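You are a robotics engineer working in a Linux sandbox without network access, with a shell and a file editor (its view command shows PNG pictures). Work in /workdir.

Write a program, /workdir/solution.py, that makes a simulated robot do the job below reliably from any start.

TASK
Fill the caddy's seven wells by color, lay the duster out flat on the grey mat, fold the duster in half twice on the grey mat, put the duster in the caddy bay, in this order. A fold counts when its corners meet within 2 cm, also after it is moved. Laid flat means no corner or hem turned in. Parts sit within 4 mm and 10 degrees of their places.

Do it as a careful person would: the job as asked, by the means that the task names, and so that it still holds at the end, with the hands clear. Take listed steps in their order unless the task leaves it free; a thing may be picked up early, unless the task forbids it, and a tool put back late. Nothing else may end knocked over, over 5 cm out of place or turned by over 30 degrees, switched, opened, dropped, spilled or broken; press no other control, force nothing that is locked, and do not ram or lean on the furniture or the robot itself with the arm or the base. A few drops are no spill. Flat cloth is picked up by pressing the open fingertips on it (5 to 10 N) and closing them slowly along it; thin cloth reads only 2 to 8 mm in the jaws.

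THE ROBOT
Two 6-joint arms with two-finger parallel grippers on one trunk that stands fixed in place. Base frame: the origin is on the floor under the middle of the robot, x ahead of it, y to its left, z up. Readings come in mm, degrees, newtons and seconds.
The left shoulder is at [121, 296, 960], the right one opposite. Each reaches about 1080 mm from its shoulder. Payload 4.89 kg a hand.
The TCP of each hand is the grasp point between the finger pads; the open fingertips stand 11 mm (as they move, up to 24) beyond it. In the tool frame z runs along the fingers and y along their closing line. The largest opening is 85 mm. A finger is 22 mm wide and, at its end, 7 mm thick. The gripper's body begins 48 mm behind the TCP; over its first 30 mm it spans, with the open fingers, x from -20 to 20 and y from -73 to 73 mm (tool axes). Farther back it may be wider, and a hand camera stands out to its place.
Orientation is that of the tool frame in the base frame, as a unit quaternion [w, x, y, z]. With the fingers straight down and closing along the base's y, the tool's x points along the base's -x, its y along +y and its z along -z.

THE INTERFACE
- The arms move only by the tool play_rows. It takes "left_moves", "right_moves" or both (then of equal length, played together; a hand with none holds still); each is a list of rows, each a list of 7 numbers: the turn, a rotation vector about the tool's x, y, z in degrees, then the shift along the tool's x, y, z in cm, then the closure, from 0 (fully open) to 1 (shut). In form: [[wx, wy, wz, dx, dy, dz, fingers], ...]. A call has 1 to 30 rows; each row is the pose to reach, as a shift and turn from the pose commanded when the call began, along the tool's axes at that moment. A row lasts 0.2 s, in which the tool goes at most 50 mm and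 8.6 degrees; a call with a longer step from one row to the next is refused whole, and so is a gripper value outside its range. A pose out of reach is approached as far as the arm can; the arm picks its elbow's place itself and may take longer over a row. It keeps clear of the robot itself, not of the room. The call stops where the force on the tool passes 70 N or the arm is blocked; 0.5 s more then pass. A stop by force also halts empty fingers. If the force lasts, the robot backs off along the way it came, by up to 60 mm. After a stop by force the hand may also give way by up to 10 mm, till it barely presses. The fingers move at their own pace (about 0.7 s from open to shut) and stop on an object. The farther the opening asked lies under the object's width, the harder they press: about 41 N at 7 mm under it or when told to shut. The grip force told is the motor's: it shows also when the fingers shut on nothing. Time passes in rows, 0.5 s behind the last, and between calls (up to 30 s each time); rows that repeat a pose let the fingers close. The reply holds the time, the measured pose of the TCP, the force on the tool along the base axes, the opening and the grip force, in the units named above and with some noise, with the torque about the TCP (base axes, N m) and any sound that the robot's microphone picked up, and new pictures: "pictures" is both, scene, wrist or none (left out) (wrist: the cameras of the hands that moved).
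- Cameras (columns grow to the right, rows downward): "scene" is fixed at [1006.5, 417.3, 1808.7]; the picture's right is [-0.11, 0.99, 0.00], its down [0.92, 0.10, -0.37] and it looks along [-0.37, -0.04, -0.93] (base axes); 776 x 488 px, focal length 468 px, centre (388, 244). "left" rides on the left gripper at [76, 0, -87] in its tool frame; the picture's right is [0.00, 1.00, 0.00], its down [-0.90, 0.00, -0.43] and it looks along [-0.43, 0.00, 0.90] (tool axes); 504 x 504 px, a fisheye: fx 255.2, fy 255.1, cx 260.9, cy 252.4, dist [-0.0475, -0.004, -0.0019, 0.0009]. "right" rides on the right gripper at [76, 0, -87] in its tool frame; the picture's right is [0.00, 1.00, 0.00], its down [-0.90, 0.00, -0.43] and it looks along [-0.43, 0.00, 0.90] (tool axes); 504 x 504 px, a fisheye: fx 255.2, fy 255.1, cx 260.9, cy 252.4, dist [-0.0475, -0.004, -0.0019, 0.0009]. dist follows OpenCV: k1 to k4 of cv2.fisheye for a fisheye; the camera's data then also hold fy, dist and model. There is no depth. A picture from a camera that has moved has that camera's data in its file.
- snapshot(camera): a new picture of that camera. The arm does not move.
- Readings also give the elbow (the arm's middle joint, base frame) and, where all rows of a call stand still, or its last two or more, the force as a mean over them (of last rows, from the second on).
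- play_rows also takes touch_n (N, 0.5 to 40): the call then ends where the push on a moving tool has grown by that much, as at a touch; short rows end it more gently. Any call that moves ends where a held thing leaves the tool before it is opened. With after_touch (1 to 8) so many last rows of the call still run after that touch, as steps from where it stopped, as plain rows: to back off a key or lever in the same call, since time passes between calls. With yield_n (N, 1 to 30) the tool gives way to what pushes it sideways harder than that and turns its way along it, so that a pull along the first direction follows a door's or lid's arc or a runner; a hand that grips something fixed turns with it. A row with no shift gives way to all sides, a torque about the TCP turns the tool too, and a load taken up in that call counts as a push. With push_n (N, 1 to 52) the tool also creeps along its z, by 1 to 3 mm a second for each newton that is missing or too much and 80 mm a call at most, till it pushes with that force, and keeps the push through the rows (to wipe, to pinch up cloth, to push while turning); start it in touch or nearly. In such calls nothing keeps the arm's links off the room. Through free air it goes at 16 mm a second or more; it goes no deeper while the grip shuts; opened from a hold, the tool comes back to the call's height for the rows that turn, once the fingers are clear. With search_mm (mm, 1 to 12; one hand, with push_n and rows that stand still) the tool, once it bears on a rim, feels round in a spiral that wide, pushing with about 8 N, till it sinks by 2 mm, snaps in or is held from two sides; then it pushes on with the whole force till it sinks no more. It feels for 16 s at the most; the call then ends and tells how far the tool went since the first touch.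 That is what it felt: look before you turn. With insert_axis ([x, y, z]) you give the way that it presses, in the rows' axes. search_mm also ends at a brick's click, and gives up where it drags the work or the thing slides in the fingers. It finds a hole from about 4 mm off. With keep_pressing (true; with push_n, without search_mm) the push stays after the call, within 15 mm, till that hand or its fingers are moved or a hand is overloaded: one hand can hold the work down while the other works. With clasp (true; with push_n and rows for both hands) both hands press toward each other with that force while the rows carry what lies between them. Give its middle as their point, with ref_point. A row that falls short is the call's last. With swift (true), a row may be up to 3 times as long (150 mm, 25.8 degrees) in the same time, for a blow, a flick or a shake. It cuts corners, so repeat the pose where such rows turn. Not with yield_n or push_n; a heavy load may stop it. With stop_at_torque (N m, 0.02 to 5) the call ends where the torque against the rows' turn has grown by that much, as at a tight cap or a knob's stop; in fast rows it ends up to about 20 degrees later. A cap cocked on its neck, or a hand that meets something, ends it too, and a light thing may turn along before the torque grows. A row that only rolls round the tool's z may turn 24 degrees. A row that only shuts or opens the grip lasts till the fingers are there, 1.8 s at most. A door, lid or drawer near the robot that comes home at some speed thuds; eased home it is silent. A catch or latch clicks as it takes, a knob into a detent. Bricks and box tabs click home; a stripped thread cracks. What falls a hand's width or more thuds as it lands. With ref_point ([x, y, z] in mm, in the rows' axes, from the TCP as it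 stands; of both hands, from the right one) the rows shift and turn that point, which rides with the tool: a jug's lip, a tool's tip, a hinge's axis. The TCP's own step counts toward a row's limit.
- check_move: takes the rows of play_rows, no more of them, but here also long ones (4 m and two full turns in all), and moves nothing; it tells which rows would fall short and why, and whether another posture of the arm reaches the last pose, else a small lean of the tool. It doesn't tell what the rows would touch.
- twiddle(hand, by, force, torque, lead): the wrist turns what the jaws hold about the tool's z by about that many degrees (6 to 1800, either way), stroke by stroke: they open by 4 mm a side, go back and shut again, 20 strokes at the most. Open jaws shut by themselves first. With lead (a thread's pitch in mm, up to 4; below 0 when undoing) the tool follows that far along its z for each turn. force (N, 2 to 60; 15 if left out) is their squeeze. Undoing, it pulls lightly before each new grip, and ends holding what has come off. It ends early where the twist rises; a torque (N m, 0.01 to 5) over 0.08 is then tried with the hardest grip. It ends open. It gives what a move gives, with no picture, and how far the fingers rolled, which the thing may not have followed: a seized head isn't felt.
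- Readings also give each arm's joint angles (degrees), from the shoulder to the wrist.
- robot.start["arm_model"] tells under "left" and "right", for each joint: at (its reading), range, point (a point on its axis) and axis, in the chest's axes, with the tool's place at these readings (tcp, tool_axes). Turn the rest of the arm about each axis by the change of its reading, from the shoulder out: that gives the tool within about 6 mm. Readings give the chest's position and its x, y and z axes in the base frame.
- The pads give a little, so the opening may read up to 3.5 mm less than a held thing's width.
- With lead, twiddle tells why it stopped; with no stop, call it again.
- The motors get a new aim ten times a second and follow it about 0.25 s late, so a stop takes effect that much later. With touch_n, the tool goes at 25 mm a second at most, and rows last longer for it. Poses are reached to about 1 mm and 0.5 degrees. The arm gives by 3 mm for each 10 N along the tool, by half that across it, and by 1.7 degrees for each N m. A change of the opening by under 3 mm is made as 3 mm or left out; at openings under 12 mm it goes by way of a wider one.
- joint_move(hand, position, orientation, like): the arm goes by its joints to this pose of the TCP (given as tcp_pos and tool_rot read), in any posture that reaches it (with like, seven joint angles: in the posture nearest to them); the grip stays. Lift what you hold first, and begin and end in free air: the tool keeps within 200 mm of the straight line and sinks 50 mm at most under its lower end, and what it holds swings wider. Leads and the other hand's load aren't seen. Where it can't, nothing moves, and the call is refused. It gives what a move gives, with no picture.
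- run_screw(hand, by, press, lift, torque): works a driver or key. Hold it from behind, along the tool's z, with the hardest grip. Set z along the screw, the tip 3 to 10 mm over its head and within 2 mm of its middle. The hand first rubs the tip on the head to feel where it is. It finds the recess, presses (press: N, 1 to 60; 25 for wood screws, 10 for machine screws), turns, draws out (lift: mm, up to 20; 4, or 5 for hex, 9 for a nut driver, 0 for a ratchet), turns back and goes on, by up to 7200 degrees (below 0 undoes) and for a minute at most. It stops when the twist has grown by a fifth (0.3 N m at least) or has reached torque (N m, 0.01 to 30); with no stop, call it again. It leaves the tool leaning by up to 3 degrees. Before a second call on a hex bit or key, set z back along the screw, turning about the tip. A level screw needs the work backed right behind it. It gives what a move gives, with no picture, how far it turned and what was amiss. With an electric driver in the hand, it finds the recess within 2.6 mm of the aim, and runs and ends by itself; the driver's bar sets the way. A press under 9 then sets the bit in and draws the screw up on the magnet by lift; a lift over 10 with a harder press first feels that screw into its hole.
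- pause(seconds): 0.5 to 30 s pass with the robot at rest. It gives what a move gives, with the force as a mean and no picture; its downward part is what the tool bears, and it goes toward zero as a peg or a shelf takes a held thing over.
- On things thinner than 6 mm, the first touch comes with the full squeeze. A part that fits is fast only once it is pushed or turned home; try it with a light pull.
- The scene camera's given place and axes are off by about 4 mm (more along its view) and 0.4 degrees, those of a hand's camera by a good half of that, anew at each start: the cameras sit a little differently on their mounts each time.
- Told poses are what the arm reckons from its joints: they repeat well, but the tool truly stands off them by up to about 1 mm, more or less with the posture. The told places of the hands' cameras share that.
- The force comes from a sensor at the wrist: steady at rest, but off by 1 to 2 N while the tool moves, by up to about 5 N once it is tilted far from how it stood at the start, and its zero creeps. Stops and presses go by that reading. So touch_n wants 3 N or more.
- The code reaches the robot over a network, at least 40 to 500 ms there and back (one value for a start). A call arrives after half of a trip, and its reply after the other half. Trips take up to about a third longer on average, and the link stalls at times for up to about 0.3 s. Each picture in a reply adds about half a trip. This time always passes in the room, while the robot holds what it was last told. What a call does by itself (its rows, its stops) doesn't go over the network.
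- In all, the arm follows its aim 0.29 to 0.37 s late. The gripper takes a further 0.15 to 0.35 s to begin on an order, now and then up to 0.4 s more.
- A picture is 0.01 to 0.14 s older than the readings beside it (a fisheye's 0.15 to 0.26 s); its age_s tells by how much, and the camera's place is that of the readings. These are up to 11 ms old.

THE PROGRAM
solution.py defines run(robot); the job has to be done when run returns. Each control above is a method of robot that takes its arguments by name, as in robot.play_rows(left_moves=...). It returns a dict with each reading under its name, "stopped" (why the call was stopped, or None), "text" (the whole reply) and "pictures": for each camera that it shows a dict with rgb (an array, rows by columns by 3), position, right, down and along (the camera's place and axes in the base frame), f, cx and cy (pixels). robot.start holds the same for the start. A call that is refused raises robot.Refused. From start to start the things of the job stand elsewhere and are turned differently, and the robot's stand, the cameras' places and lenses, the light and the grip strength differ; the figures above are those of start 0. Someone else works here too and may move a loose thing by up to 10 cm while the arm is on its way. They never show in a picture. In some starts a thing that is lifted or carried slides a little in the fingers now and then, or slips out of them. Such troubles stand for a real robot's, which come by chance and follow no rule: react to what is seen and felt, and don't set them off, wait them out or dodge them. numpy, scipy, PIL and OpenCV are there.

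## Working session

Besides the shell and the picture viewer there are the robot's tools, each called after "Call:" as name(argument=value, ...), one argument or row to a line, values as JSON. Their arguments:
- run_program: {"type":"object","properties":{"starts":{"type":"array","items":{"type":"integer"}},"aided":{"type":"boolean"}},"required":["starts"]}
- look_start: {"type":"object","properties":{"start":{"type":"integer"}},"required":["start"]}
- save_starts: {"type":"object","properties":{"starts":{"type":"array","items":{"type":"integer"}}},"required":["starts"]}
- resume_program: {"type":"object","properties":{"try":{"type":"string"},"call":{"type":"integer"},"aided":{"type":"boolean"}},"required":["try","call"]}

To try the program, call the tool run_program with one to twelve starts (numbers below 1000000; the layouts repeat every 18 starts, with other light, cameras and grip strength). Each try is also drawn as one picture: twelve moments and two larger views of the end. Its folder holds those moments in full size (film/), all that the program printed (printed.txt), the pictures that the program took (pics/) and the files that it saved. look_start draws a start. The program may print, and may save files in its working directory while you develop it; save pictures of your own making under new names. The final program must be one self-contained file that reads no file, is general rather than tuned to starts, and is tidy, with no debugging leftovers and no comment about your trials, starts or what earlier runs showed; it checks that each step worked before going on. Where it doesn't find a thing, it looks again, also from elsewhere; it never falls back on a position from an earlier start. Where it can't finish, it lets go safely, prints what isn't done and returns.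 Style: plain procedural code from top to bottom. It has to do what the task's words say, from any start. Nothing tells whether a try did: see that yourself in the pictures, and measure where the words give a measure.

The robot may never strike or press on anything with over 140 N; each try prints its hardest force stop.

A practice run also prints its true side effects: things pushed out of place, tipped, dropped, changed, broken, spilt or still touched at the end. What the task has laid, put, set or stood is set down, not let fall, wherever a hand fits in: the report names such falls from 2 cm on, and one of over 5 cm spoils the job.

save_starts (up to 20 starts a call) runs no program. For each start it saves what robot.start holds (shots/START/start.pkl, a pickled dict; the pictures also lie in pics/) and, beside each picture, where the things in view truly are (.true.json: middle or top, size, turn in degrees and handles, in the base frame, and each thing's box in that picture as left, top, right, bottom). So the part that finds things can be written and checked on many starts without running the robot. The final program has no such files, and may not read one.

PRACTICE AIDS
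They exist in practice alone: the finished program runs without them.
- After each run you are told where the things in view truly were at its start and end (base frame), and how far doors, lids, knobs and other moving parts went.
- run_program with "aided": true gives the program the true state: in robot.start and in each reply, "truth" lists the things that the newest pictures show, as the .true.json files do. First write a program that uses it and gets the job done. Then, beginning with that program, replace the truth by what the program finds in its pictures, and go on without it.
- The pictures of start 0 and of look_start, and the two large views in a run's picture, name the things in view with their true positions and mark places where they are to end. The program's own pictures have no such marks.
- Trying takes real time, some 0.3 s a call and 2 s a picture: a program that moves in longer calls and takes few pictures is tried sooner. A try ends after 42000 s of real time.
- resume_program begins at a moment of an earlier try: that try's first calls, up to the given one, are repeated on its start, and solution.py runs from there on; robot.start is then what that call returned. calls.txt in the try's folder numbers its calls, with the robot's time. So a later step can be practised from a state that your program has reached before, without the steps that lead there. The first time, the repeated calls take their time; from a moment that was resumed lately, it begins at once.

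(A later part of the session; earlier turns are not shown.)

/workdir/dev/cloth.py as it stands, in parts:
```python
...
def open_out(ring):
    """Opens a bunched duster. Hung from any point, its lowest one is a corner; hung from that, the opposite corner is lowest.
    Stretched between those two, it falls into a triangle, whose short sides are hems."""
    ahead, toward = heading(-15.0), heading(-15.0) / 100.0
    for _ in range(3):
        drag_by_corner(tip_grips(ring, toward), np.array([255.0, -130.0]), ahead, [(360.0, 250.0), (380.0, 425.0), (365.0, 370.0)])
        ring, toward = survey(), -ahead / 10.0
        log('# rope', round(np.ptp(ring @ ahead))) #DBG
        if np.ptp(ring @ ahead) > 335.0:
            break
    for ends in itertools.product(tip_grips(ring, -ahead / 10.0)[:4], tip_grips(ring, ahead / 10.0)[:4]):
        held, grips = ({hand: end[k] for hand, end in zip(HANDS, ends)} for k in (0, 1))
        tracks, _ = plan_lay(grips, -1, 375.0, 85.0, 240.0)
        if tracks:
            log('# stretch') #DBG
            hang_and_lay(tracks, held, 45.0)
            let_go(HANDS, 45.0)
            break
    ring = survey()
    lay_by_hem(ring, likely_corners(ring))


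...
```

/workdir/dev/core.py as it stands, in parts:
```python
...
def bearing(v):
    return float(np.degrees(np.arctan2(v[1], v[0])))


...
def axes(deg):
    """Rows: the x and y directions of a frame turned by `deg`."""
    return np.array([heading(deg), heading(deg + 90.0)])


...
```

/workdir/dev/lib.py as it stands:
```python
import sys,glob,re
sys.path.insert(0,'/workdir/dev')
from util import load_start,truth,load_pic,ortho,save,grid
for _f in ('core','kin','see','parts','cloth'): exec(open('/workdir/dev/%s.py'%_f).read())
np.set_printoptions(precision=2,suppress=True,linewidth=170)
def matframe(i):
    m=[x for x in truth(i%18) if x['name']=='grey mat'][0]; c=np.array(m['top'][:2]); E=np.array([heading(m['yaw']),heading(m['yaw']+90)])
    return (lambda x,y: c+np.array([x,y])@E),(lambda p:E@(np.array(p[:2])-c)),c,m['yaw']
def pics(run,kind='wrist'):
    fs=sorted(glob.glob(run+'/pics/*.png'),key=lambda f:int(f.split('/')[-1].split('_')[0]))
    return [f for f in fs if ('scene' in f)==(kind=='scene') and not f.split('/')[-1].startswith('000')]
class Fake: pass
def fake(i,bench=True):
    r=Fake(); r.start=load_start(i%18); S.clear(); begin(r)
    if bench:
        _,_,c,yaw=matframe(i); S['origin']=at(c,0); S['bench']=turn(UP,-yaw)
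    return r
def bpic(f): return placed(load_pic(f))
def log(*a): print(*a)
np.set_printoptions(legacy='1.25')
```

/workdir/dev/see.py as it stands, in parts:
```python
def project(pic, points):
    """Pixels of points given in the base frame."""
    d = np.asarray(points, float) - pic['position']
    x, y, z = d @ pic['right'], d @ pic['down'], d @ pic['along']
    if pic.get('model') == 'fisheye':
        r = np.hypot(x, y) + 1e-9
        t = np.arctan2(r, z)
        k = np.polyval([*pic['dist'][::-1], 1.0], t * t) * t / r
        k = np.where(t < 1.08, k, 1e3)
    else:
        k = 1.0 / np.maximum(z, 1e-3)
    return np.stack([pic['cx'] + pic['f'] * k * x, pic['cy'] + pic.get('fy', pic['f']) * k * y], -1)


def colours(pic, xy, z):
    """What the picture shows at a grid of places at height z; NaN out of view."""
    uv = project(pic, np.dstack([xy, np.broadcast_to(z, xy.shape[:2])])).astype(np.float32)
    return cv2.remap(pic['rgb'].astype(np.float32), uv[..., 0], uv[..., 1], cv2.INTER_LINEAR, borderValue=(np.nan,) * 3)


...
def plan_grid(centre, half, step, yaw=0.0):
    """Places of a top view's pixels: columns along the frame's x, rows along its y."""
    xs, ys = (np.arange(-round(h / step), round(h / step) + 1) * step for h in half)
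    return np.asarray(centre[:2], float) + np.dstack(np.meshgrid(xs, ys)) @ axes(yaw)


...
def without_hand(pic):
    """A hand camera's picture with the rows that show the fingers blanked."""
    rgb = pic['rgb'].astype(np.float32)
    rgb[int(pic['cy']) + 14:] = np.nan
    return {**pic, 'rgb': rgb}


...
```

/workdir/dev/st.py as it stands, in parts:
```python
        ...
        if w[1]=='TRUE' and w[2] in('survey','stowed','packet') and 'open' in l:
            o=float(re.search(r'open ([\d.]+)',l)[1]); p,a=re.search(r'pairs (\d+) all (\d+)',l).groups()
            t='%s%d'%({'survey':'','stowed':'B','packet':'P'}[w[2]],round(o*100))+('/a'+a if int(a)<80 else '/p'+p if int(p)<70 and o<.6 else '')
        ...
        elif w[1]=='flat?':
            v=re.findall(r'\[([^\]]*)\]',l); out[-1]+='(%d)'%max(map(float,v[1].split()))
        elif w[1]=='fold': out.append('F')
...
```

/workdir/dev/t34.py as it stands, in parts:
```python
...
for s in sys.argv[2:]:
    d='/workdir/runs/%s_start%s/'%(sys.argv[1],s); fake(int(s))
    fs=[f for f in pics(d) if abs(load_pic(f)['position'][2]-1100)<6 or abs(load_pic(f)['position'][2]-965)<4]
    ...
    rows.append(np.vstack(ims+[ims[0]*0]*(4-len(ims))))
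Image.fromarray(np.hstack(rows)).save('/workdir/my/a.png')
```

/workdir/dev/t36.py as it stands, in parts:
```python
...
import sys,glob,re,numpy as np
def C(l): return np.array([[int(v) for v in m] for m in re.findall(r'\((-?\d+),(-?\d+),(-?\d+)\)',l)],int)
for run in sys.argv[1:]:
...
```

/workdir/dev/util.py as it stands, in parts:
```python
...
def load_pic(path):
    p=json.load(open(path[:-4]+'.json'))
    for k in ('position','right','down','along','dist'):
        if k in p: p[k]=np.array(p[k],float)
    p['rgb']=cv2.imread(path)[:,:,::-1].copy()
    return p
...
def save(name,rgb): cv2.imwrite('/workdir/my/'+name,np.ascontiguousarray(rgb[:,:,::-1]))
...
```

```bash
cd /workdir/runs; grep -h -A5 '# over' 153_start191/log.txt | head -8 | cut -c1-330; grep -h SHORT 153_start192/log.txt 153_start197/log.txt | cut -c1-300; for s in 186 187 189 190 194 195 196; do echo "== $s"; grep -h -E 'folded\?|TRUE stowed' 153_start$s/log.txt | cut -c1-150; done
```

```text
 321 # over [20. 25.]
 337 SHORT  ["t of reach, approached as far as the arm can: row 2 (row 2: the arm would meet the robot's body; short by 17.0 mm and 0.0 degrees)"]
 338 SHORT  ["t of reach, approached as far as the arm can: row 1 (row 1: the arm would meet the robot's body; short by 20.0 mm and 0.0 degrees)"]
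 340 SHORT  ["t of reach, approached as far as the arm can: row 1 (row 1: the arm would meet the robot's body; short by 19.0 mm and 0.0 degrees)"]
 342 SHORT  ["t of reach, approached as far as the arm can: row 1 (row 1: the arm would meet the robot's body; short by 23.0 mm and 0.0 degrees)"]
 355 TRUE survey (59,-280,-7) (62,-272,-14) (59,16,8) (66,6,15) top 15.0 open 0.5 pairs 14 all 295 w 15.6 16.3
--
 363 # over [20. 21.]
 131 SHORT stopped in row 15 (left hand): the held thing left the tool; the comma []
 355 SHORT stopped in row 4 (right hand): the held thing left the tool; the comma []
 117 SHORT stopped in row 4 (right hand): the held thing left the tool; the comma []
 347 SHORT stopped in row 4 (right hand): the held thing left the tool; the comma []
== 186
 212 folded? 0.475 [-4.8  0.6 -9.5 -5.4] [1.2 3.5 5.2 7.3] 9.4
 270 folded? 0.259 [1.2 1.7 4.  5.3] [7.1 5.2 3.  2.6] 4.6
 329 TRUE stowed (452,-25,5) (443,-46,5) (447,-30,5) (443,-29,5) top 24.0 open 0.26 pairs 16 all 22 w 16.0 0.0
 329 folded? 0.279 [ 5.5  5.5  8.5 13.4] [3.1 0.7 5.2 0.4] 3.8
 357 TRUE stowed (444,-17,5) (433,-34,5) (437,-18,5) (433,-18,5) top 24.0 open 0.26 pairs 16 all 20 w 16.0 0.0
 357 folded? 0.277 [ 1.   8.3  8.7 13.1] [2.5 4.  9.4 2.7] 6.8
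== 187
 198 folded? 0.476 [ -4.2  -0.1 -10.1  -8.6] [ 1.   0.5  2.3 10.4] 6.7
 258 folded? 0.25 [-3.8 -1.5  2.5  2.8] [4.  3.1 3.2 2.7] 2.4
 312 TRUE stowed (445,-36,5) (441,-41,8) (437,-44,7) (440,-50,10) top 19.0 open 0.27 pairs 7 all 15 w 15.5 0.0
 312 folded? 0.257 [-3.1 -1.6  5.6  6.7] [2.9 1.  7.5 2. ] 6.3
 341 TRUE stowed (431,-20,5) (426,-25,8) (422,-28,8) (427,-27,9) top 19.0 open 0.26 pairs 7 all 12 w 15.5 0.0
 341 folded? 0.261 [-0.6  2.6  4.9  6.5] [4.3 3.2 5.7 2.4] 5.4
== 189
 474 folded? 0.49 [-1.3 -0.  -6.  -2. ] [1.6 0.3 8.  6.8] 5.7
 541 folded? 0.253 [-1.4 -0.4  2.5  3.1] [3.4 2.8 2.  3.7] 2.0
 604 TRUE stowed (431,-43,17) (435,-42,6) (444,-33,11) (469,-21,5) top 27.0 open 0.28 pairs 28 all 45 w 16.0 0.0
 604 folded? 0.284 [-2.2  7.3 17.2 21.9] [ 2.2  5.4 14.9  3.9] 10.7
 638 TRUE stowed (420,-27,21) (417,-25,6) (426,-18,9) (454,-3,25) top 49.0 open 0.27 pairs 35 all 47 w 16.0 0.0
== 190
 487 folded? 0.485 [-4.   1.6 -9.2 -3.3] [0.9 0.7 5.8 3.3] 4.0
 554 folded? 0.258 [-0.4  1.4  1.9  6.7] [2.2 2.7 3.2 4.4] 2.2
 619 TRUE stowed (441,-42,8) (445,-45,7) (441,-38,8) (439,-44,9) top 18.0 open 0.27 pairs 6 all 8 w 16.0 0.0
 619 folded? 0.271 [ 1.8  3.7  8.  12.6] [1.8 1.3 6.9 3.7] 3.6
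 653 TRUE stowed (435,-35,8) (439,-37,7) (435,-28,7) (433,-35,9) top 19.0 open 0.26 pairs 7 all 9 w 16.0 0.0
 653 folded? 0.277 [ 0.5  4.3 10.4 16.8] [2.5 3.8 8.3 7. ] 6.8
== 194
 571 folded? 0.484 [-3.1  0.1 -7.1 -4.1] [1.  1.9 2.  7.6] 7.6
 628 folded? 0.252 [-3.7  1.9  2.   2.4] [3.3 2.4 4.6 2.5] 2.2
 675 folded? 0.226 [-13.3 -10.2  -9.2   2.4] [2.9 3.1 1.7 6.9] 12.4
 731 TRUE stowed (418,-69,5) (474,-66,18) (416,-95,42) (417,-98,29) top 42.0 open 0.22 pairs 57 all 68 w 16.0 0.0
1328 folded? 0.474 [ -4.2   0.  -10.   -9.9] [5.3 0.5 9.3 6.1] 6.2
1385 folded? 0.249 [-2.8 -0.1  0.9  1.1] [3.5 2.1 3.7 2.9] 1.8
1442 TRUE stowed (453,-50,17) (435,-62,17) (432,-65,21) (444,-92,7) top 33.0 open 0.27 pairs 32 all 44 w 16.4 0.0
1442 folded? 0.266 [-5.   5.9  8.4 10.6] [2.2 5.1 8.1 1.7] 9.7
1470 TRUE stowed (428,-31,11) (419,-50,18) (424,-53,23) (427,-75,7) top 34.0 open 0.26 pairs 27 all 44 w 16.4 0.0
1470 folded? 0.27 [ 0.5  2.7  4.7 20.5] [ 2.1  0.3 16.5  9.6] 13.2
== 195
 391 folded? 0.48 [ -2.5   2.6 -13.   -4.5] [3.  0.5 6.5 5.4] 6.2
 438 folded? 0.478 [ -2.3   0.1 -13.1  -7. ] [0.5 1.2 2.6 8.1] 6.7
 452 folded? 0.478 [ -2.3   0.2 -12.8  -5.9] [0.6 0.6 3.5 8.3] 6.6
 466 folded? 0.477 [ -2.   -0.5 -12.4  -8. ] [1.  0.8 2.9 8.3] 6.7
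 530 folded? 0.257 [-1.5  2.8  3.7  5. ] [5.2 2.6 2.2 5.2] 3.8
 591 TRUE stowed (450,-42,5) (445,-46,5) (447,-44,6) (443,-42,9) top 20.0 open 0.26 pairs 6 all 8 w 15.5 0.0
 591 folded? 0.277 [ 3.1  8.1 10.  10.5] [1.  2.  3.4 5.2] 3.3
 623 TRUE stowed (438,-31,5) (433,-36,5) (435,-33,5) (430,-27,5) top 23.0 open 0.27 pairs 7 all 9 w 15.5 0.0
 623 folded? 0.279 [ 4.9  6.5  9.8 13.9] [ 3.   1.7  5.4 11. ] 7.8
== 196
 210 folded? 0.497 [-0.8  1.9 -6.   2.8] [1.4 3.2 5.  6. ] 4.1
 267 folded? 0.262 [1.2 3.8 4.5 5.3] [4.1 2.1 2.9 3.9] 2.6
 314 folded? 0.253 [-2.  -1.4  2.1  5.2] [3.4 2.8 0.4 7.1] 4.4
 369 TRUE stowed (443,-35,5) (440,-39,5) (439,-35,5) (437,-39,9) top 20.0 open 0.27 pairs 5 all 8 w 16.0 0.0
 369 folded? 0.288 [ 6.8 11.  12.9 13.3] [4.5 2.7 6.2 2.4] 3.7
 397 TRUE stowed (436,-28,5) (433,-33,5) (431,-29,5) (429,-29,7) top 20.0 open 0.26 pairs 5 all 7 w 16.0 0.0
 397 folded? 0.285 [ 6.3  9.3 11.5 13.4] [3.6 0.6 8.8 3.5] 7.0
```

```bash
cd /workdir/dev; cat > t38.py <<'E'
# t38.py RUN starts: corner pics (mat, bay) and bay top views
from lib import *
from PIL import Image
cols=[]
for s in sys.argv[2:]:
    s,_,n=s.partition(':'); n=int(n or -1)
    d='/workdir/runs/%s_start%s/'%(sys.argv[1],s); fake(int(s))
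    P=[(f,load_pic(f)['position'][2]) for f in pics(d)]
    mat=[f for f,z in P if abs(z-822)<3]; bay=[f for f,z in P if abs(z-876)<3]; top=[f for f,z in P if abs(z-965)<4]
    ims=[]
    for f in (mat[n:][:1]+bay[n:][:1]):
        ims.append(cv2.resize(load_pic(f)['rgb'][40:340,110:410],(400,400),interpolation=cv2.INTER_CUBIC))
    p=without_hand(bpic(top[-2] if n<0 else top[0])); g=plan_grid((508,-112),(100,100),0.5)[::-1]
    ims.append(cv2.resize(np.nan_to_num(colours(p,g,730.)).astype(np.uint8),(400,400)))
    cv2.putText(ims[0],s,(2,14),0,.5,(255,0,0),1)
    cols.append(np.vstack(ims+[ims[0]*0]*(3-len(ims))))
Image.fromarray(np.hstack(cols)).save('/workdir/my/a.png')
E
python3 t38.py 153 186 189 194 196
```

```text
(no output)
```

View /workdir/my/a.png

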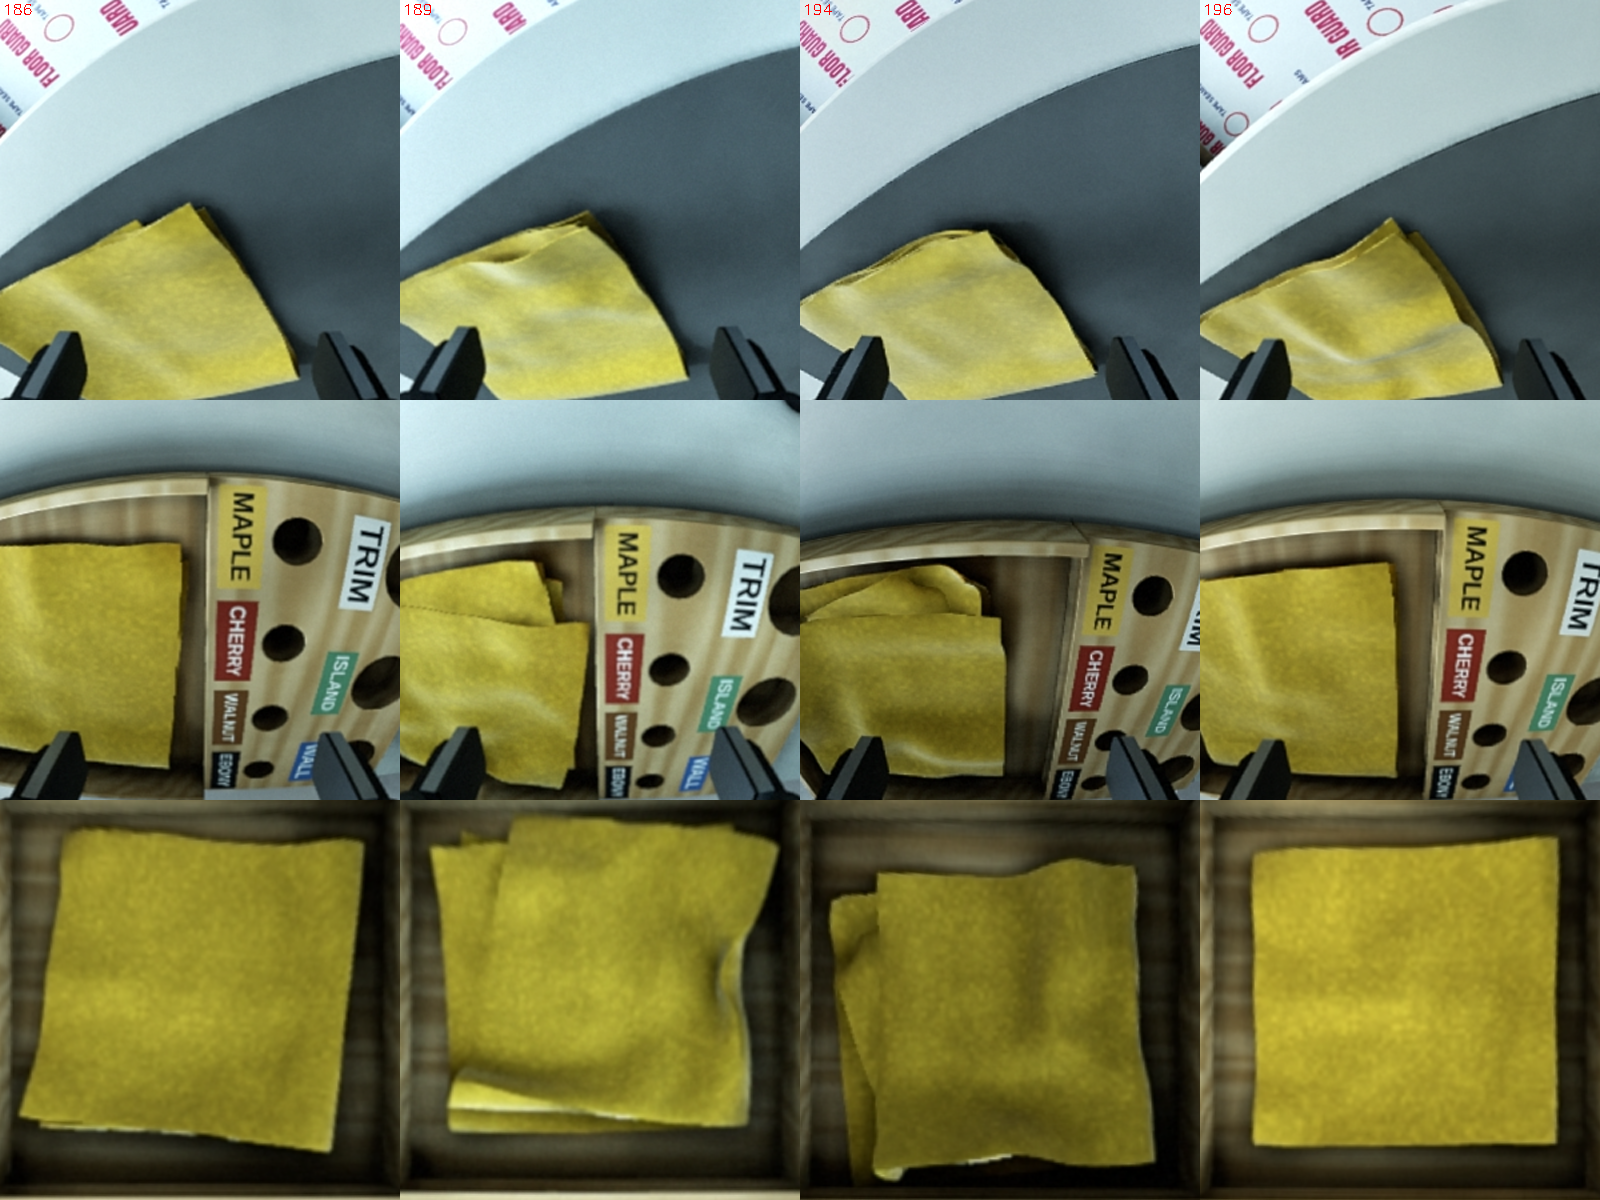

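```bash
cd /workdir/dev; cat sv.py; cat > t39.py <<'E'
# t39.py RUN starts...: scene views after each lay, turned so that the held hem is up
from lib import *
from PIL import Image
ims=[]
for a in sys.argv[1:]:
    run,s=a.split(':'); d='/workdir/runs/%s_start%s/'%(run,s); fake(int(s))
    fs=pics(d,'scene')[1:]; n=0; ahead=None
    for l in open(d+'log.txt'):
        w=l.split()
        if w[1]=='lay': ahead=np.array([float(v) for v in re.findall(r'\[([^\]]*)\]',l)[-1].split()]); fl=w[-1]
        if 'TRUE survey' in l:
            o=float(re.search(r'open ([\d.]+)',l)[1])
            if ahead is not None and o>.8:
                C=np.array([[int(v) for v in m] for m in re.findall(r'\((-?\d+),(-?\d+),(-?\d+)\)',l)],float)
                yaw=bearing(ahead)-90; c=C.mean(0)[:2]
                g=plan_grid(c,(195,195),1.5,yaw)[::-1]; im=np.ascontiguousarray(np.nan_to_num(colours(bpic(fs[n]),g,725.)).astype(np.uint8))
                for q in C:
                    u=(axes(yaw)@(q[:2]-c))/1.5; px=(int(130+u[0]),int(130-u[1])); cv2.circle(im,px,1,(255,0,0),-1); cv2.putText(im,str(int(q[2])),(int(122+u[0]*.75),int(134-u[1]*.75)),0,.35,(255,0,0),1)
                cv2.putText(im,'%s %s %s'%(s,w[0],fl[0]),(80,130),0,.4,(0,0,255),1); ims.append(im)
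            n+=1; ahead=None
ims+=[ims[0]*0]*(-len(ims)%7)
Image.fromarray(np.vstack([np.hstack(ims[i:i+7]) for i in range(0,len(ims),7)])).save('/workdir/my/a.png')
E
python3 t39.py 153:189 153:194 153:197 153:190 153:191
```

```text
# sv.py cols size RUN:start:first:last ... : ortho views of scene pictures
import sys,os
from lib import *
cols,size=int(sys.argv[1]),int(sys.argv[2]); ims=[]
for a in sys.argv[3:]:
    a=[int(v) for v in a.split(':')]+[0,9999]; run='/workdir/runs/%03d_start%d'%(a[0],a[1]); fake(a[1])
    last=None
    for f in pics(run,'scene'):
        n=int(f.split('/')[-1].split('_')[0])
        if not max(a[2],4)<=n<=(a[3] if len(a)>4 and a[3] else 9999): continue
        g=plan_grid((10,-25),(245,245),490/size)[::-1]
        im=np.nan_to_num(colours(bpic(f),g,724.)).astype(np.uint8)[:size,:size].copy()
        if last is not None and np.abs(cv2.blur(im,(9,9)).astype(int)-last).max()<14: continue
        last=cv2.blur(im,(9,9)).astype(int)
        cv2.putText(im,'%d:%d'%(a[1],n),(2,14),0,0.5,(255,0,0),1); ims.append(im)
while len(ims)%cols: ims.append(ims[0]*0)
cv2.imwrite('/workdir/my/a.png',np.vstack([np.hstack(ims[i:i+cols]) for i in range(0,len(ims),cols)])[...,::-1]); print(len(ims))
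```

View /workdir/my/a.png

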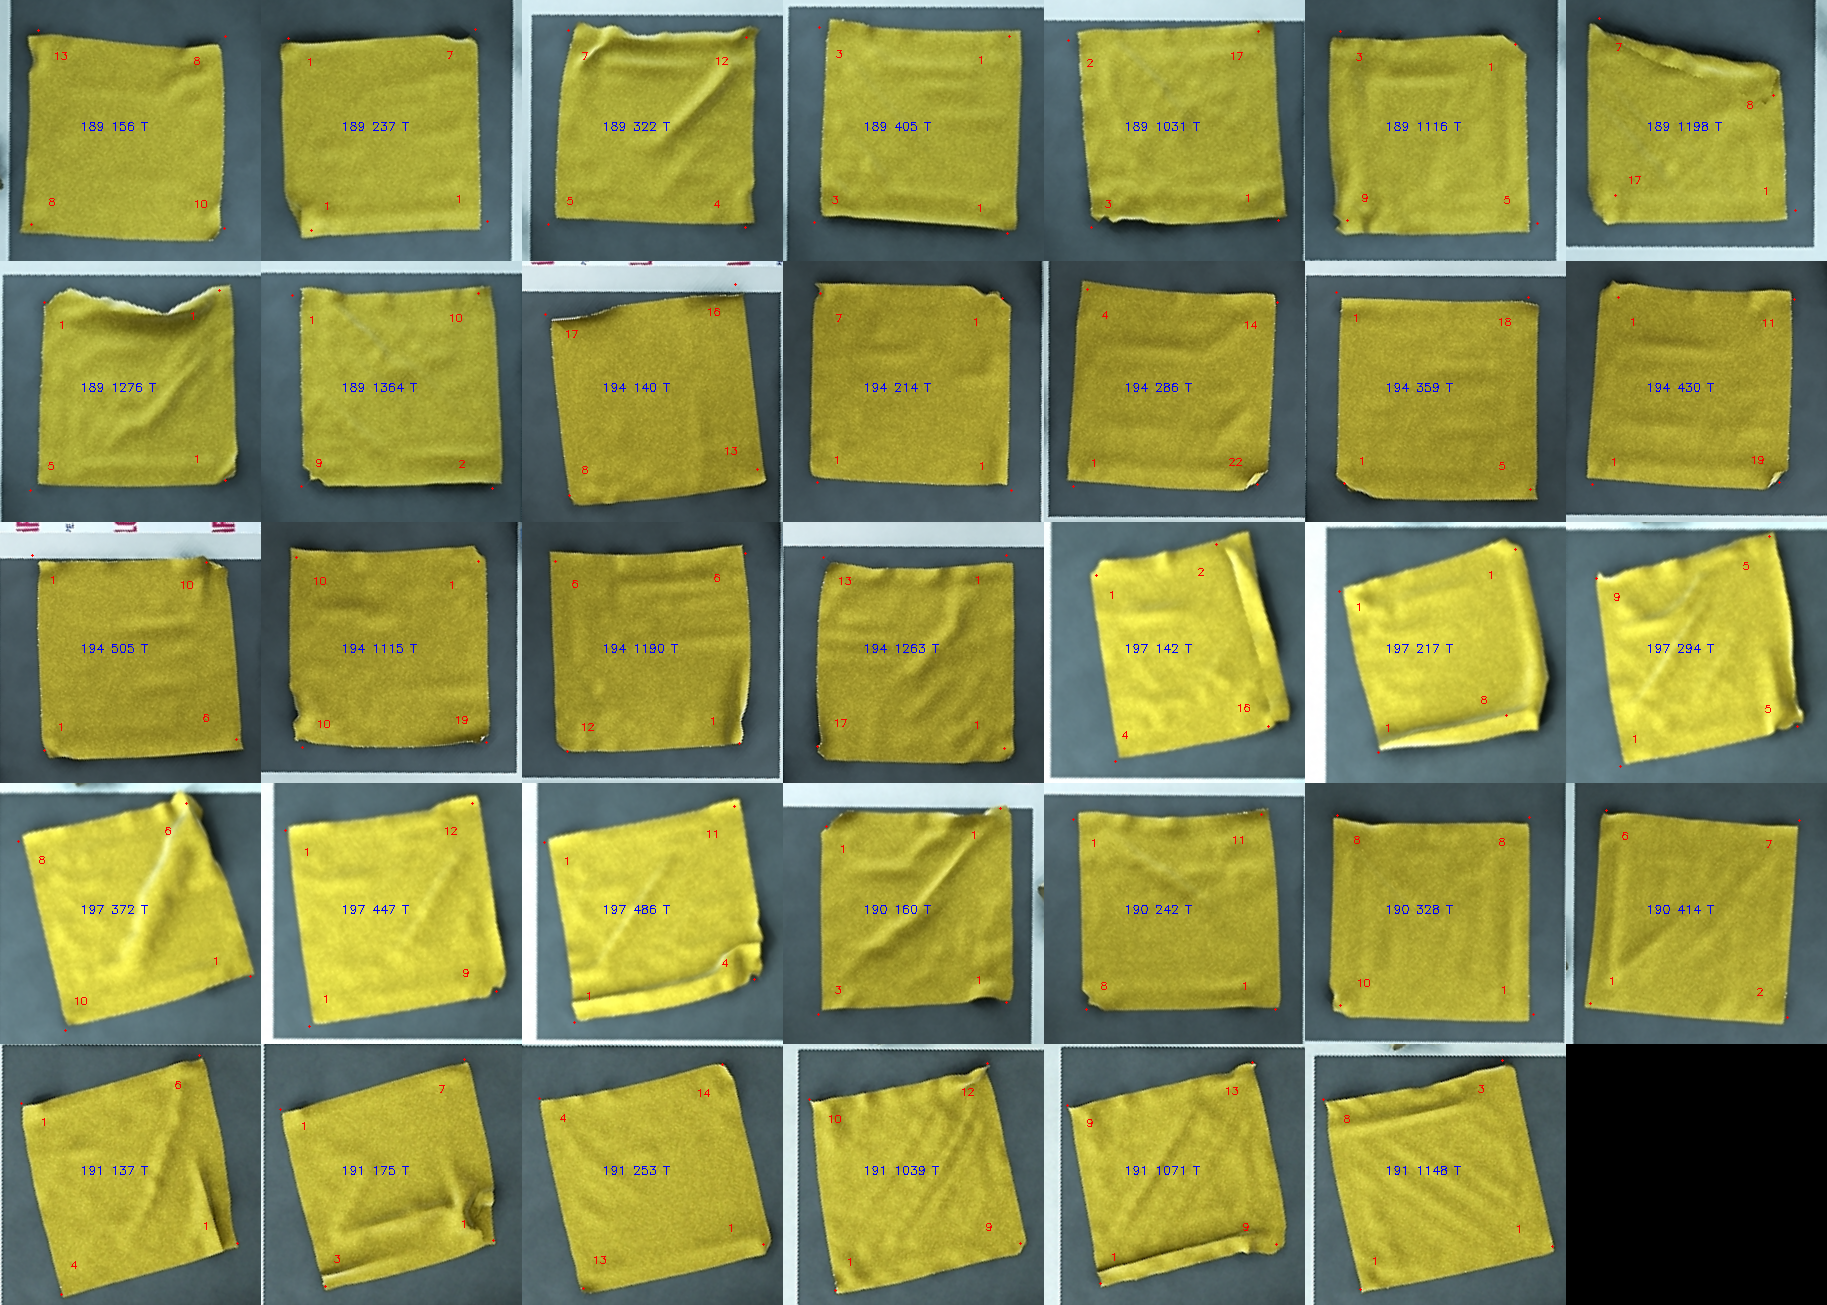

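```bash
cd /workdir/runs; for d in 153_* 152_*; do echo "$d $(grep -h END $d/log.txt) $(wc -l < $d/calls.txt) $(ls $d/pics/*.png | wc -l) $(stat -c %y $d/log.txt | cut -c12-19)"; done; cut -c1-170 153_start197/log.txt | grep -v corner | sed -n 8,60p
```

```text
153_start186  362 END 907.511224269867 145 31 09:54:29
153_start187  346 END 905.1922490596771 145 31 09:54:53
153_start188  936 END 2958.5772030353546 327 48 10:28:41
153_start189 1451 END 3837.5439846515656 511 72 10:43:54
153_start190  660 END 1812.0152745246887 233 40 10:09:32
153_start191 1409 END 3085.5097422599792 549 75 10:30:42
153_start192  745 END 2315.773857355118 303 44 10:17:57
153_start193 1373 END 2952.0448598861694 491 67 10:28:28
153_start194 1476 END 3899.627848625183 600 95 10:44:57
153_start195  630 END 1547.155790090561 227 43 10:05:39
153_start196  403 END 988.2732543945312 170 37 09:56:24
153_start197  570 END 1535.8119633197784 231 30 10:05:24
152_start174  318 END 540.0711014270782 120 27 09:19:16
152_start175  475 END 798.3672749996185 185 33 09:23:15
152_start176  690 END 1171.4424307346344 266 46 09:29:43
152_start177  389 END 705.6084270477295 151 30 09:22:02
152_start178  521 END 885.3255672454834 179 33 09:24:41
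152_start179  473 END 819.8469626903534 185 33 09:23:36
152_start180  339 END 613.8818006515503 123 27 09:20:26
152_start181  629 END 1068.228837966919 236 39 09:27:57
152_start182  312 END 527.4554562568665 123 27 09:19:01
152_start183  577 END 944.8306484222412 202 26 09:25:40
152_start184  421 END 638.9993026256561 155 34 09:20:32
152_start185  342 END 581.1446030139923 136 29 09:19:33
  34 drag [219.13 -33.27] -89 (232.89885472785042, 70.0)
  49   gathered [(6.5, 2.0)] 
  64 TRUE survey (52,-133,0) (164,-106,2) (55,-2,1) (-160,-1,1) top 39.0 open 0.55 pairs 214 all 340 w 44.7 0.0
  64 lay 7.8 [ 161. -107.] [61. 70.] [-1. -0.] True
  89   gathered [(7.3, 5.2), (7.3, 4.1)] 
  97   taut 180.0 2.3 2.0
 115   ironed [([4.0, -1.0, 6.0], 86.1), ([3.0, -2.0, 4.0], 86.4)] 
 117 SHORT stopped in row 4 (right hand): the held thing left the tool; the comma []
 126   ironed [([3.0, 0.0, 5.0], 85.5), ([3.0, -2.0, 4.0], 85.5)] 
 142 TRUE survey (171,-115,4) (-108,-143,1) (-155,36,2) (118,114,16) top 16.0 open 0.86 pairs 235 all 359 w 85.3 85.3
 142 lay 4.6 [ 168. -114.] [105. 141.] [-1. -0.] True
 164   gathered [(7.0, 1.7), (8.0, 2.0)] 
 171   taut 244.0 1.7 2.0
 189   ironed [([3.0, 0.0, 5.0], 86.1), ([3.0, -2.0, 4.0], 86.1)] 
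 201   ironed [([3.0, -0.0, 5.0], 86.1), ([4.0, -2.0, 4.0], 85.5)] 
 217 TRUE survey (-106,-191,1) (136,-133,1) (80,59,8) (-169,72,1) top 29.0 open 0.84 pairs 249 all 366 w 85.3 85.3
 217 lay 7.9 [ 131. -136.] [106.  99.] [-1. -0.] True
 242   gathered [(6.2, 4.9), (8.2, 2.0)] 
 250   taut 199.0 2.0 2.0
 266   ironed [([3.0, -1.0, 4.0], 85.5), ([3.0, -2.0, 5.0], 86.1)] 
 278   ironed [([3.0, 0.0, 4.0], 85.5), ([4.0, -1.0, 4.0], 86.4)] 
 294 TRUE survey (154,-126,1) (-129,-163,9) (-192,96,5) (94,139,5) top 16.0 open 0.92 pairs 271 all 411 w 85.3 85.3
 294 flat? 0.916 [277. 298. 288. 286.] [10.1  8.8 10.5  2.3] 8.3
 294 lay 5.5 [ 152. -126.] [ 89. 140.] [-1. -0.] True
 320   gathered [(6.3, 1.7), (7.9, 5.2)] 
 328   taut 241.0 1.7 2.0
 346   ironed [([4.0, -1.0, 5.0], 86.1), ([5.0, -1.0, 5.0], 86.4)] 
 347 SHORT stopped in row 4 (right hand): the held thing left the tool; the comma []
 357   ironed [([3.0, -1.0, 5.0], 86.1), ([3.0, -2.0, 6.0], 86.1)] 
 372 TRUE survey (-129,-180,8) (154,-110,10) (74,167,1) (-186,71,6) top 27.0 open 0.93 pairs 288 all 401 w 85.3 85.3
 372 flat? 0.93 [300. 286. 265. 301.] [9.8 9.  2.5 2.9] 6.4
 372 lay 3.1 [ 148. -113.] [ 73. 165.] [-1. -0.] True
 391   gathered [(7.6, 2.0), (8.2, 2.0)] 
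 400   taut 258.0 2.0 2.0
 419   ironed [([3.0, 0.0, 4.0], 85.5), ([3.0, -0.0, 5.0], 85.5)] 
 431   ironed [([3.0, -0.0, 5.0], 85.5), ([4.0, -1.0, 5.0], 85.3)] 
 447 TRUE survey (177,-157,1) (-117,-194,1) (-158,86,12) (125,123,9) top 12.0 open 0.99 pairs 284 all 414 w 85.3 85.3
 447 flat? 0.989 [300. 290. 294. 299.] [ 5.8 16.6  1.2  6.3] 11.3
 447 lay 4.7 [ 175. -156.] [107. 130.] [-1. -0.] True
 471   gathered [(7.2, 0.0), (8.5, 2.0)] 
 486 TRUE survey (170,-156,1) (-100,-200,1) (-154,84,11) (105,115,4) top 28.0 open 0.93 pairs 274 all 404 w 44.7 44.7
 486 flat? 0.926 [295. 278. 295. 284.] [ 8.7 23.1  0.2  3. ] 18.4
 486 lay 7.1 [ 168. -158.] [ 92. 121.] [-1. -0.] True
 517   gathered [(6.2, 4.9), (8.3, 4.3)] 
 525   taut 249.0 2.0 2.0
 543   ironed [([3.0, -2.0, 7.0], 85.5), ([4.0, -2.0, 5.0], 86.1)] 
 555   ironed [([3.0, -1.0, 5.0], 86.1), ([3.0, -3.0, 5.0], 85.5)] 
 568 TROUBLE the duster does not lie flat
 570 END 1535.8119633197784
```

```bash
cd /workdir/dev; for f in old_cloth_*.txt; do echo "$f: $(grep -o '^def [a-z_]*' $f | cut -c5- | grep -E 'iron|corner|tuck|ear|smooth|flap|tug' | tr '\n' ' ')"; done; grep -l "iron(" e*.py t*.py | tr '\n' ' '
```

```text
old_cloth_1.txt: four_corners likely_corners rise_clear pinch_corners drag_by_corner corner_lack smooth_corners 
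old_cloth_10.txt: four_corners likely_corners rise_clear iron pinch_corners drag_by_corner corner_lack trailing_corner 
old_cloth_11.txt: four_corners likely_corners rise_clear iron pinch_corners drag_by_corner corner_lack trailing_corner 
old_cloth_12.txt: four_corners likely_corners rise_clear iron pinch_corners drag_by_corner corner_lack trailing_corner smooth 
old_cloth_2.txt: four_corners likely_corners rise_clear pinch_corners drag_by_corner corner_lack smooth_corners 
old_cloth_3.txt: four_corners likely_corners rise_clear pinch_corners drag_by_corner corner_lack smooth_corners 
old_cloth_4.txt: four_corners likely_corners rise_clear pinch_corners drag_by_corner corner_lack smooth_corners 
old_cloth_5.txt: four_corners likely_corners rise_clear pinch_corners drag_by_corner corner_lack smooth_corners 
old_cloth_6.txt: four_corners likely_corners rise_clear iron pinch_corners drag_by_corner corner_lack 
old_cloth_7.txt: four_corners likely_corners rise_clear iron pinch_corners clear_of_caddy drag_by_corner corner_lack 
old_cloth_8.txt: four_corners likely_corners rise_clear iron pinch_corners clear_of_caddy drag_by_corner corner_lack 
old_cloth_9.txt: four_corners likely_corners rise_clear iron pinch_corners clear_of_caddy drag_by_corner corner_lack near_and_far trailing_corner 
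e10.py e8.py 
```

```bash
cd /workdir/dev; sed -n '/^def smooth_corners/,/^def /p' old_cloth_5.txt; cat e8.py | head -40; cat e10.py | head -30
```

```text
def smooth_corners(ring):
    """Strokes each curled corner outward with shut fingers."""
    quad, lack = corner_lack(ring)
    curled = [k for k in range(4) if lack[k] > 4.0]
    for hand in sorted(HANDS, key=lambda h: h != S['lead']):
        for k in list(curled):
            outward = unit(quad[k] - quad.mean(0))
            ends = quad[k] - (lack[k] + 45.0) * outward, quad[k] + 8.0 * outward
            tracks = plan_ways({hand: [(at(xy, MAT_TOP), bearing(outward)) for xy in ends]})
            if tracks:
                p, R, _ = reaching(hand, *tracks[hand][0])
                travel(hand, p + 60.0 * UP, R, 0.0)
                stroke(hand, *ends, tracks[hand][0][1], 0.0)
                curled.remove(k)
        park(hand)


def lies_flat(ring):
import os,re
def iron(strokes, push=6.0):
    """By hand: anchor, outward, R."""
    stop = lambda w, z: {hand: (tip_pose(at(anchor + w / 2 * outward, z[hand]), R, w), R, w) for hand, (anchor, outward, R) in strokes.items()}
    together((stop(14.0, dict.fromkeys(strokes, MAT_TOP + 35.0)), 2))
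    press({hand: (anchor + 7.0 * outward, R) for hand, (anchor, outward, R) in strokes.items()}, 14.0, push)
    z = {hand: fingertips(hand)[2] - 11.0 * abs(R[2, 0]) for hand, (_, _, R) in strokes.items()}
    together(*[(stop(w, z), 1) for w in np.linspace(18.0, 85.0, 17)], ({}, 2), push_n=push)
    log('  ironed',[(force(h).round().tolist(),width(h)) for h in strokes],S['now']['stopped'] or '')
    together((shifted(strokes, 8.0 * UP), 2), (shifted(strokes, 40.0 * UP), 1))

def plan_lay(ring, a, b):
    yaw, centre = (-80.0, np.array([14.0, -30.0])) if S['oblique'] else (0.0, np.array([0.0, -48.0]))
    ends = [(ring[a[1]], a[2], heading(bearing(a[2]) + 90.0)), (ring[b[1]], b[3], heading(bearing(b[3]) - 90.0))]
    order = 1 if (ends[1][0] - ends[0][0]) @ heading(yaw) > 0 else -1
    ends, ahead = ends[::order], heading(yaw + 90.0 * order)
    end = centre + (SIDE / 2 - 25.0 - V['inside']) * ahead
    grips = {hand: (corner + 16.0 * along + V['inside'] * inward, bearing(inward)) for hand, (corner, along, inward) in zip(HANDS, ends)}
    route = swung(grips, 300.0, end - 285.0 * ahead, yaw)
    route += [(end - back * ahead, z, route[-1][2], SIDE - 36.0) for back, z in ((285.0, 300.0), (260.0, 250.0), (80.0, 80.0), (10.0, 25.0), (0.0, 12.0))]
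    return plan_ways(bar_ways(grips, route)), {hand: (e[0], unit(e[1] + e[2])) for hand, e in zip(HANDS, ends)}, ahead

def pinch_corners(tracks, corners):
    grips = {}
    for hand, (corner, inward) in corners.items():
        xy, R = tracks[hand][0][0][:2], reaching(hand, *tracks[hand][0])[1]
        travel(hand, tip_pose(at(xy, MAT_TOP + 70.0), R), R, 85.0)
        ring = duster_outline(look(hand))
        near = [] if ring is None else ring[dist(ring, corner) < 28.0]
        if len(near) < 20:
            return False
        seen = near[np.argmin(near @ inward)]
        grips[hand] = xy + seen - corner, R
    press(grips, V['W'] if len(grips)>1 else 45.)
    return gather(list(grips))

def lay_by_hem(ring, corners):
    pairs = sorted(((hem_flaw(ring, a, b), a, b) for a, b in itertools.permutations(corners, 2)), key=lambda pair: pair[0])
    for flaw, a, b in pairs:
        if flaw>13: break

def see(tag):
    note(S['robot'].snapshot(camera='left')); d=tr(('duster',))[0]
    C=np.array([to_bench(c) for c in d['own_corners']]); C[:,2]-=722
    log(tag,C[0].round(),C[1].round(),'top',d['top_z']-722,d['lies_open'],'F',force('right'),'T',S['bench']@S['now']['right_torque'],'w',width('right'),'tip',(fingertips('right')-MAT_TOP*UP).round(1))

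def iron(hand, anchor, outward, R, push=6.0):
    R = reaching(hand, at(anchor + 42.0 * outward, MAT_TOP), R)[1]
    stop = lambda w, z: (tip_pose(at(anchor + w / 2 * outward, z), R, w), R, w)
    travel(hand, *stop(14.0, MAT_TOP + 60.0))
    press({hand: (anchor + 7.0 * outward, R)}, 14.0, push)
    see('pressed')
    for a,b in ((18,34),(38,50),(54,66),(70,85)):
        z = (fingertips(hand) - 11.0 * abs(R[2, 0]) * UP)[2]
        move(hand, *[(*stop(w, z), 1) for w in np.linspace(a, b, 5)], (None, None, None, 2), push_n=push)
        see('w')
    move(hand, (pose(hand)[0] + 8.0 * UP, None, None, 2), (pose(hand)[0] + 55.0 * UP,))
    see('up')

def run(robot):
    dbg_begin(robot,57)
    Q=tool_rot(0.,50.)
    travel('left', tip_pose(at((20,75),MAT_TOP+25),Q),Q,85.)
    up=np.array([0.,1.])
    R=tool_rot(0.) if margin('right',at((100,80),800),tool_rot(0.))>0 else tool_rot(180.)
    iron('right',np.array([128.,15.]),up,R)
    h='right'; xy=np.array([128.,62.])
    R = reaching(h, at(xy, MAT_TOP), R)[1]
    move(h,(tip_pose(at(xy,MAT_TOP+40),R),R,0.))
    press({h:(xy,R)},0.,5.); see('B pressed')
```

```bash
cd /workdir/dev; python3 sv.py 9 200 153:188 153:192 153:193:150 153:194:290:470; cut -c1-120 ../runs/153_start188/log.txt | grep -E 'drag|gathered|lay|LOST|taut|stretch' | awk '{printf "%s; ", $0}' | sed 's/  */ /g; s/gathered/g/g; s/(360.0, 250.0)//g'
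```

```text
63
 39 drag [246.48 -30.16] -97 (249.63071481893633, 70.0); 64 g [(8.3, 2.7)] ; 82 lay 6.4 [ 127. -155.] [117. 84.] [-1. -0.] True; 113 g [(6.8, 3.0), (7.6, 6.5)] ; 122 taut 207.0 2.7 1.9; 174 lay 6.7 [ 141. -135.] [101. 130.] [-1. -0.] True; 199 g [(6.2, 0.0), (7.8, 1.9)] ; 215 lay 10.3 [ 128. -139.] [ 90. 134.] [-1. -0.] True; 244 g [(8.8, 4.2), (6.9, 6.1)] ; 253 taut 257.0 0.4 2.3; 272 lay 9.1 [-103. -143.] [ 196. -203.] [-1. -0.] False; 299 g [(6.0, 4.2), (8.1, 4.2)] ; 310 taut 263.0 4.2 2.7; 330 drag [79.8 6.93] -97 ; 353 g [(9.0, 4.9)] ; 377 drag [ 44.42 -34.04] -64 ; 395 g [(10.3, 2.3)] ; 419 drag [108.85 -50.48] -116 ; 437 g [(7.7, 9.5)] ; 461 # stretch; 490 g [(8.3, 4.9), (9.2, 1.9)] ; 501 taut 200.0 4.6 1.9; 520 lay 9.0 [ 40. -143.] [112. 13.] [-1. -0.] True; 549 g [(6.4, 1.9), (6.9, 4.9)] ; 557 taut 163.0 1.9 1.9; 607 lay 11.3 [ 1. -149.] [105. 45.] [-1. -0.] True; 636 g [(8.5, 6.5), (8.0, 2.7)] ; 647 taut 262.0 2.3 1.9; 697 drag [ 3.87 -94.46] -132 ; 717 g [(1.4, 0.0)] ; 729 drag [-190.27 92.32] -71 ; 745 g [(4.5, 0.8)] ; 756 drag [-194.77 69.37] -59 ; 778 g [(5.3, 3.4)] ; 802 # stretch; 826 g [(6.8, 1.1), (7.1, 3.0)] ; 835 taut 281.0 1.1 2.7; 854 lay 8.9 [ -31. -222.] [ 40. -34.] [-1. -0.] True; 878 g [(7.6, 1.9), (8.4, 3.4)] ; 887 taut 181.0 1.9 2.3; 
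```

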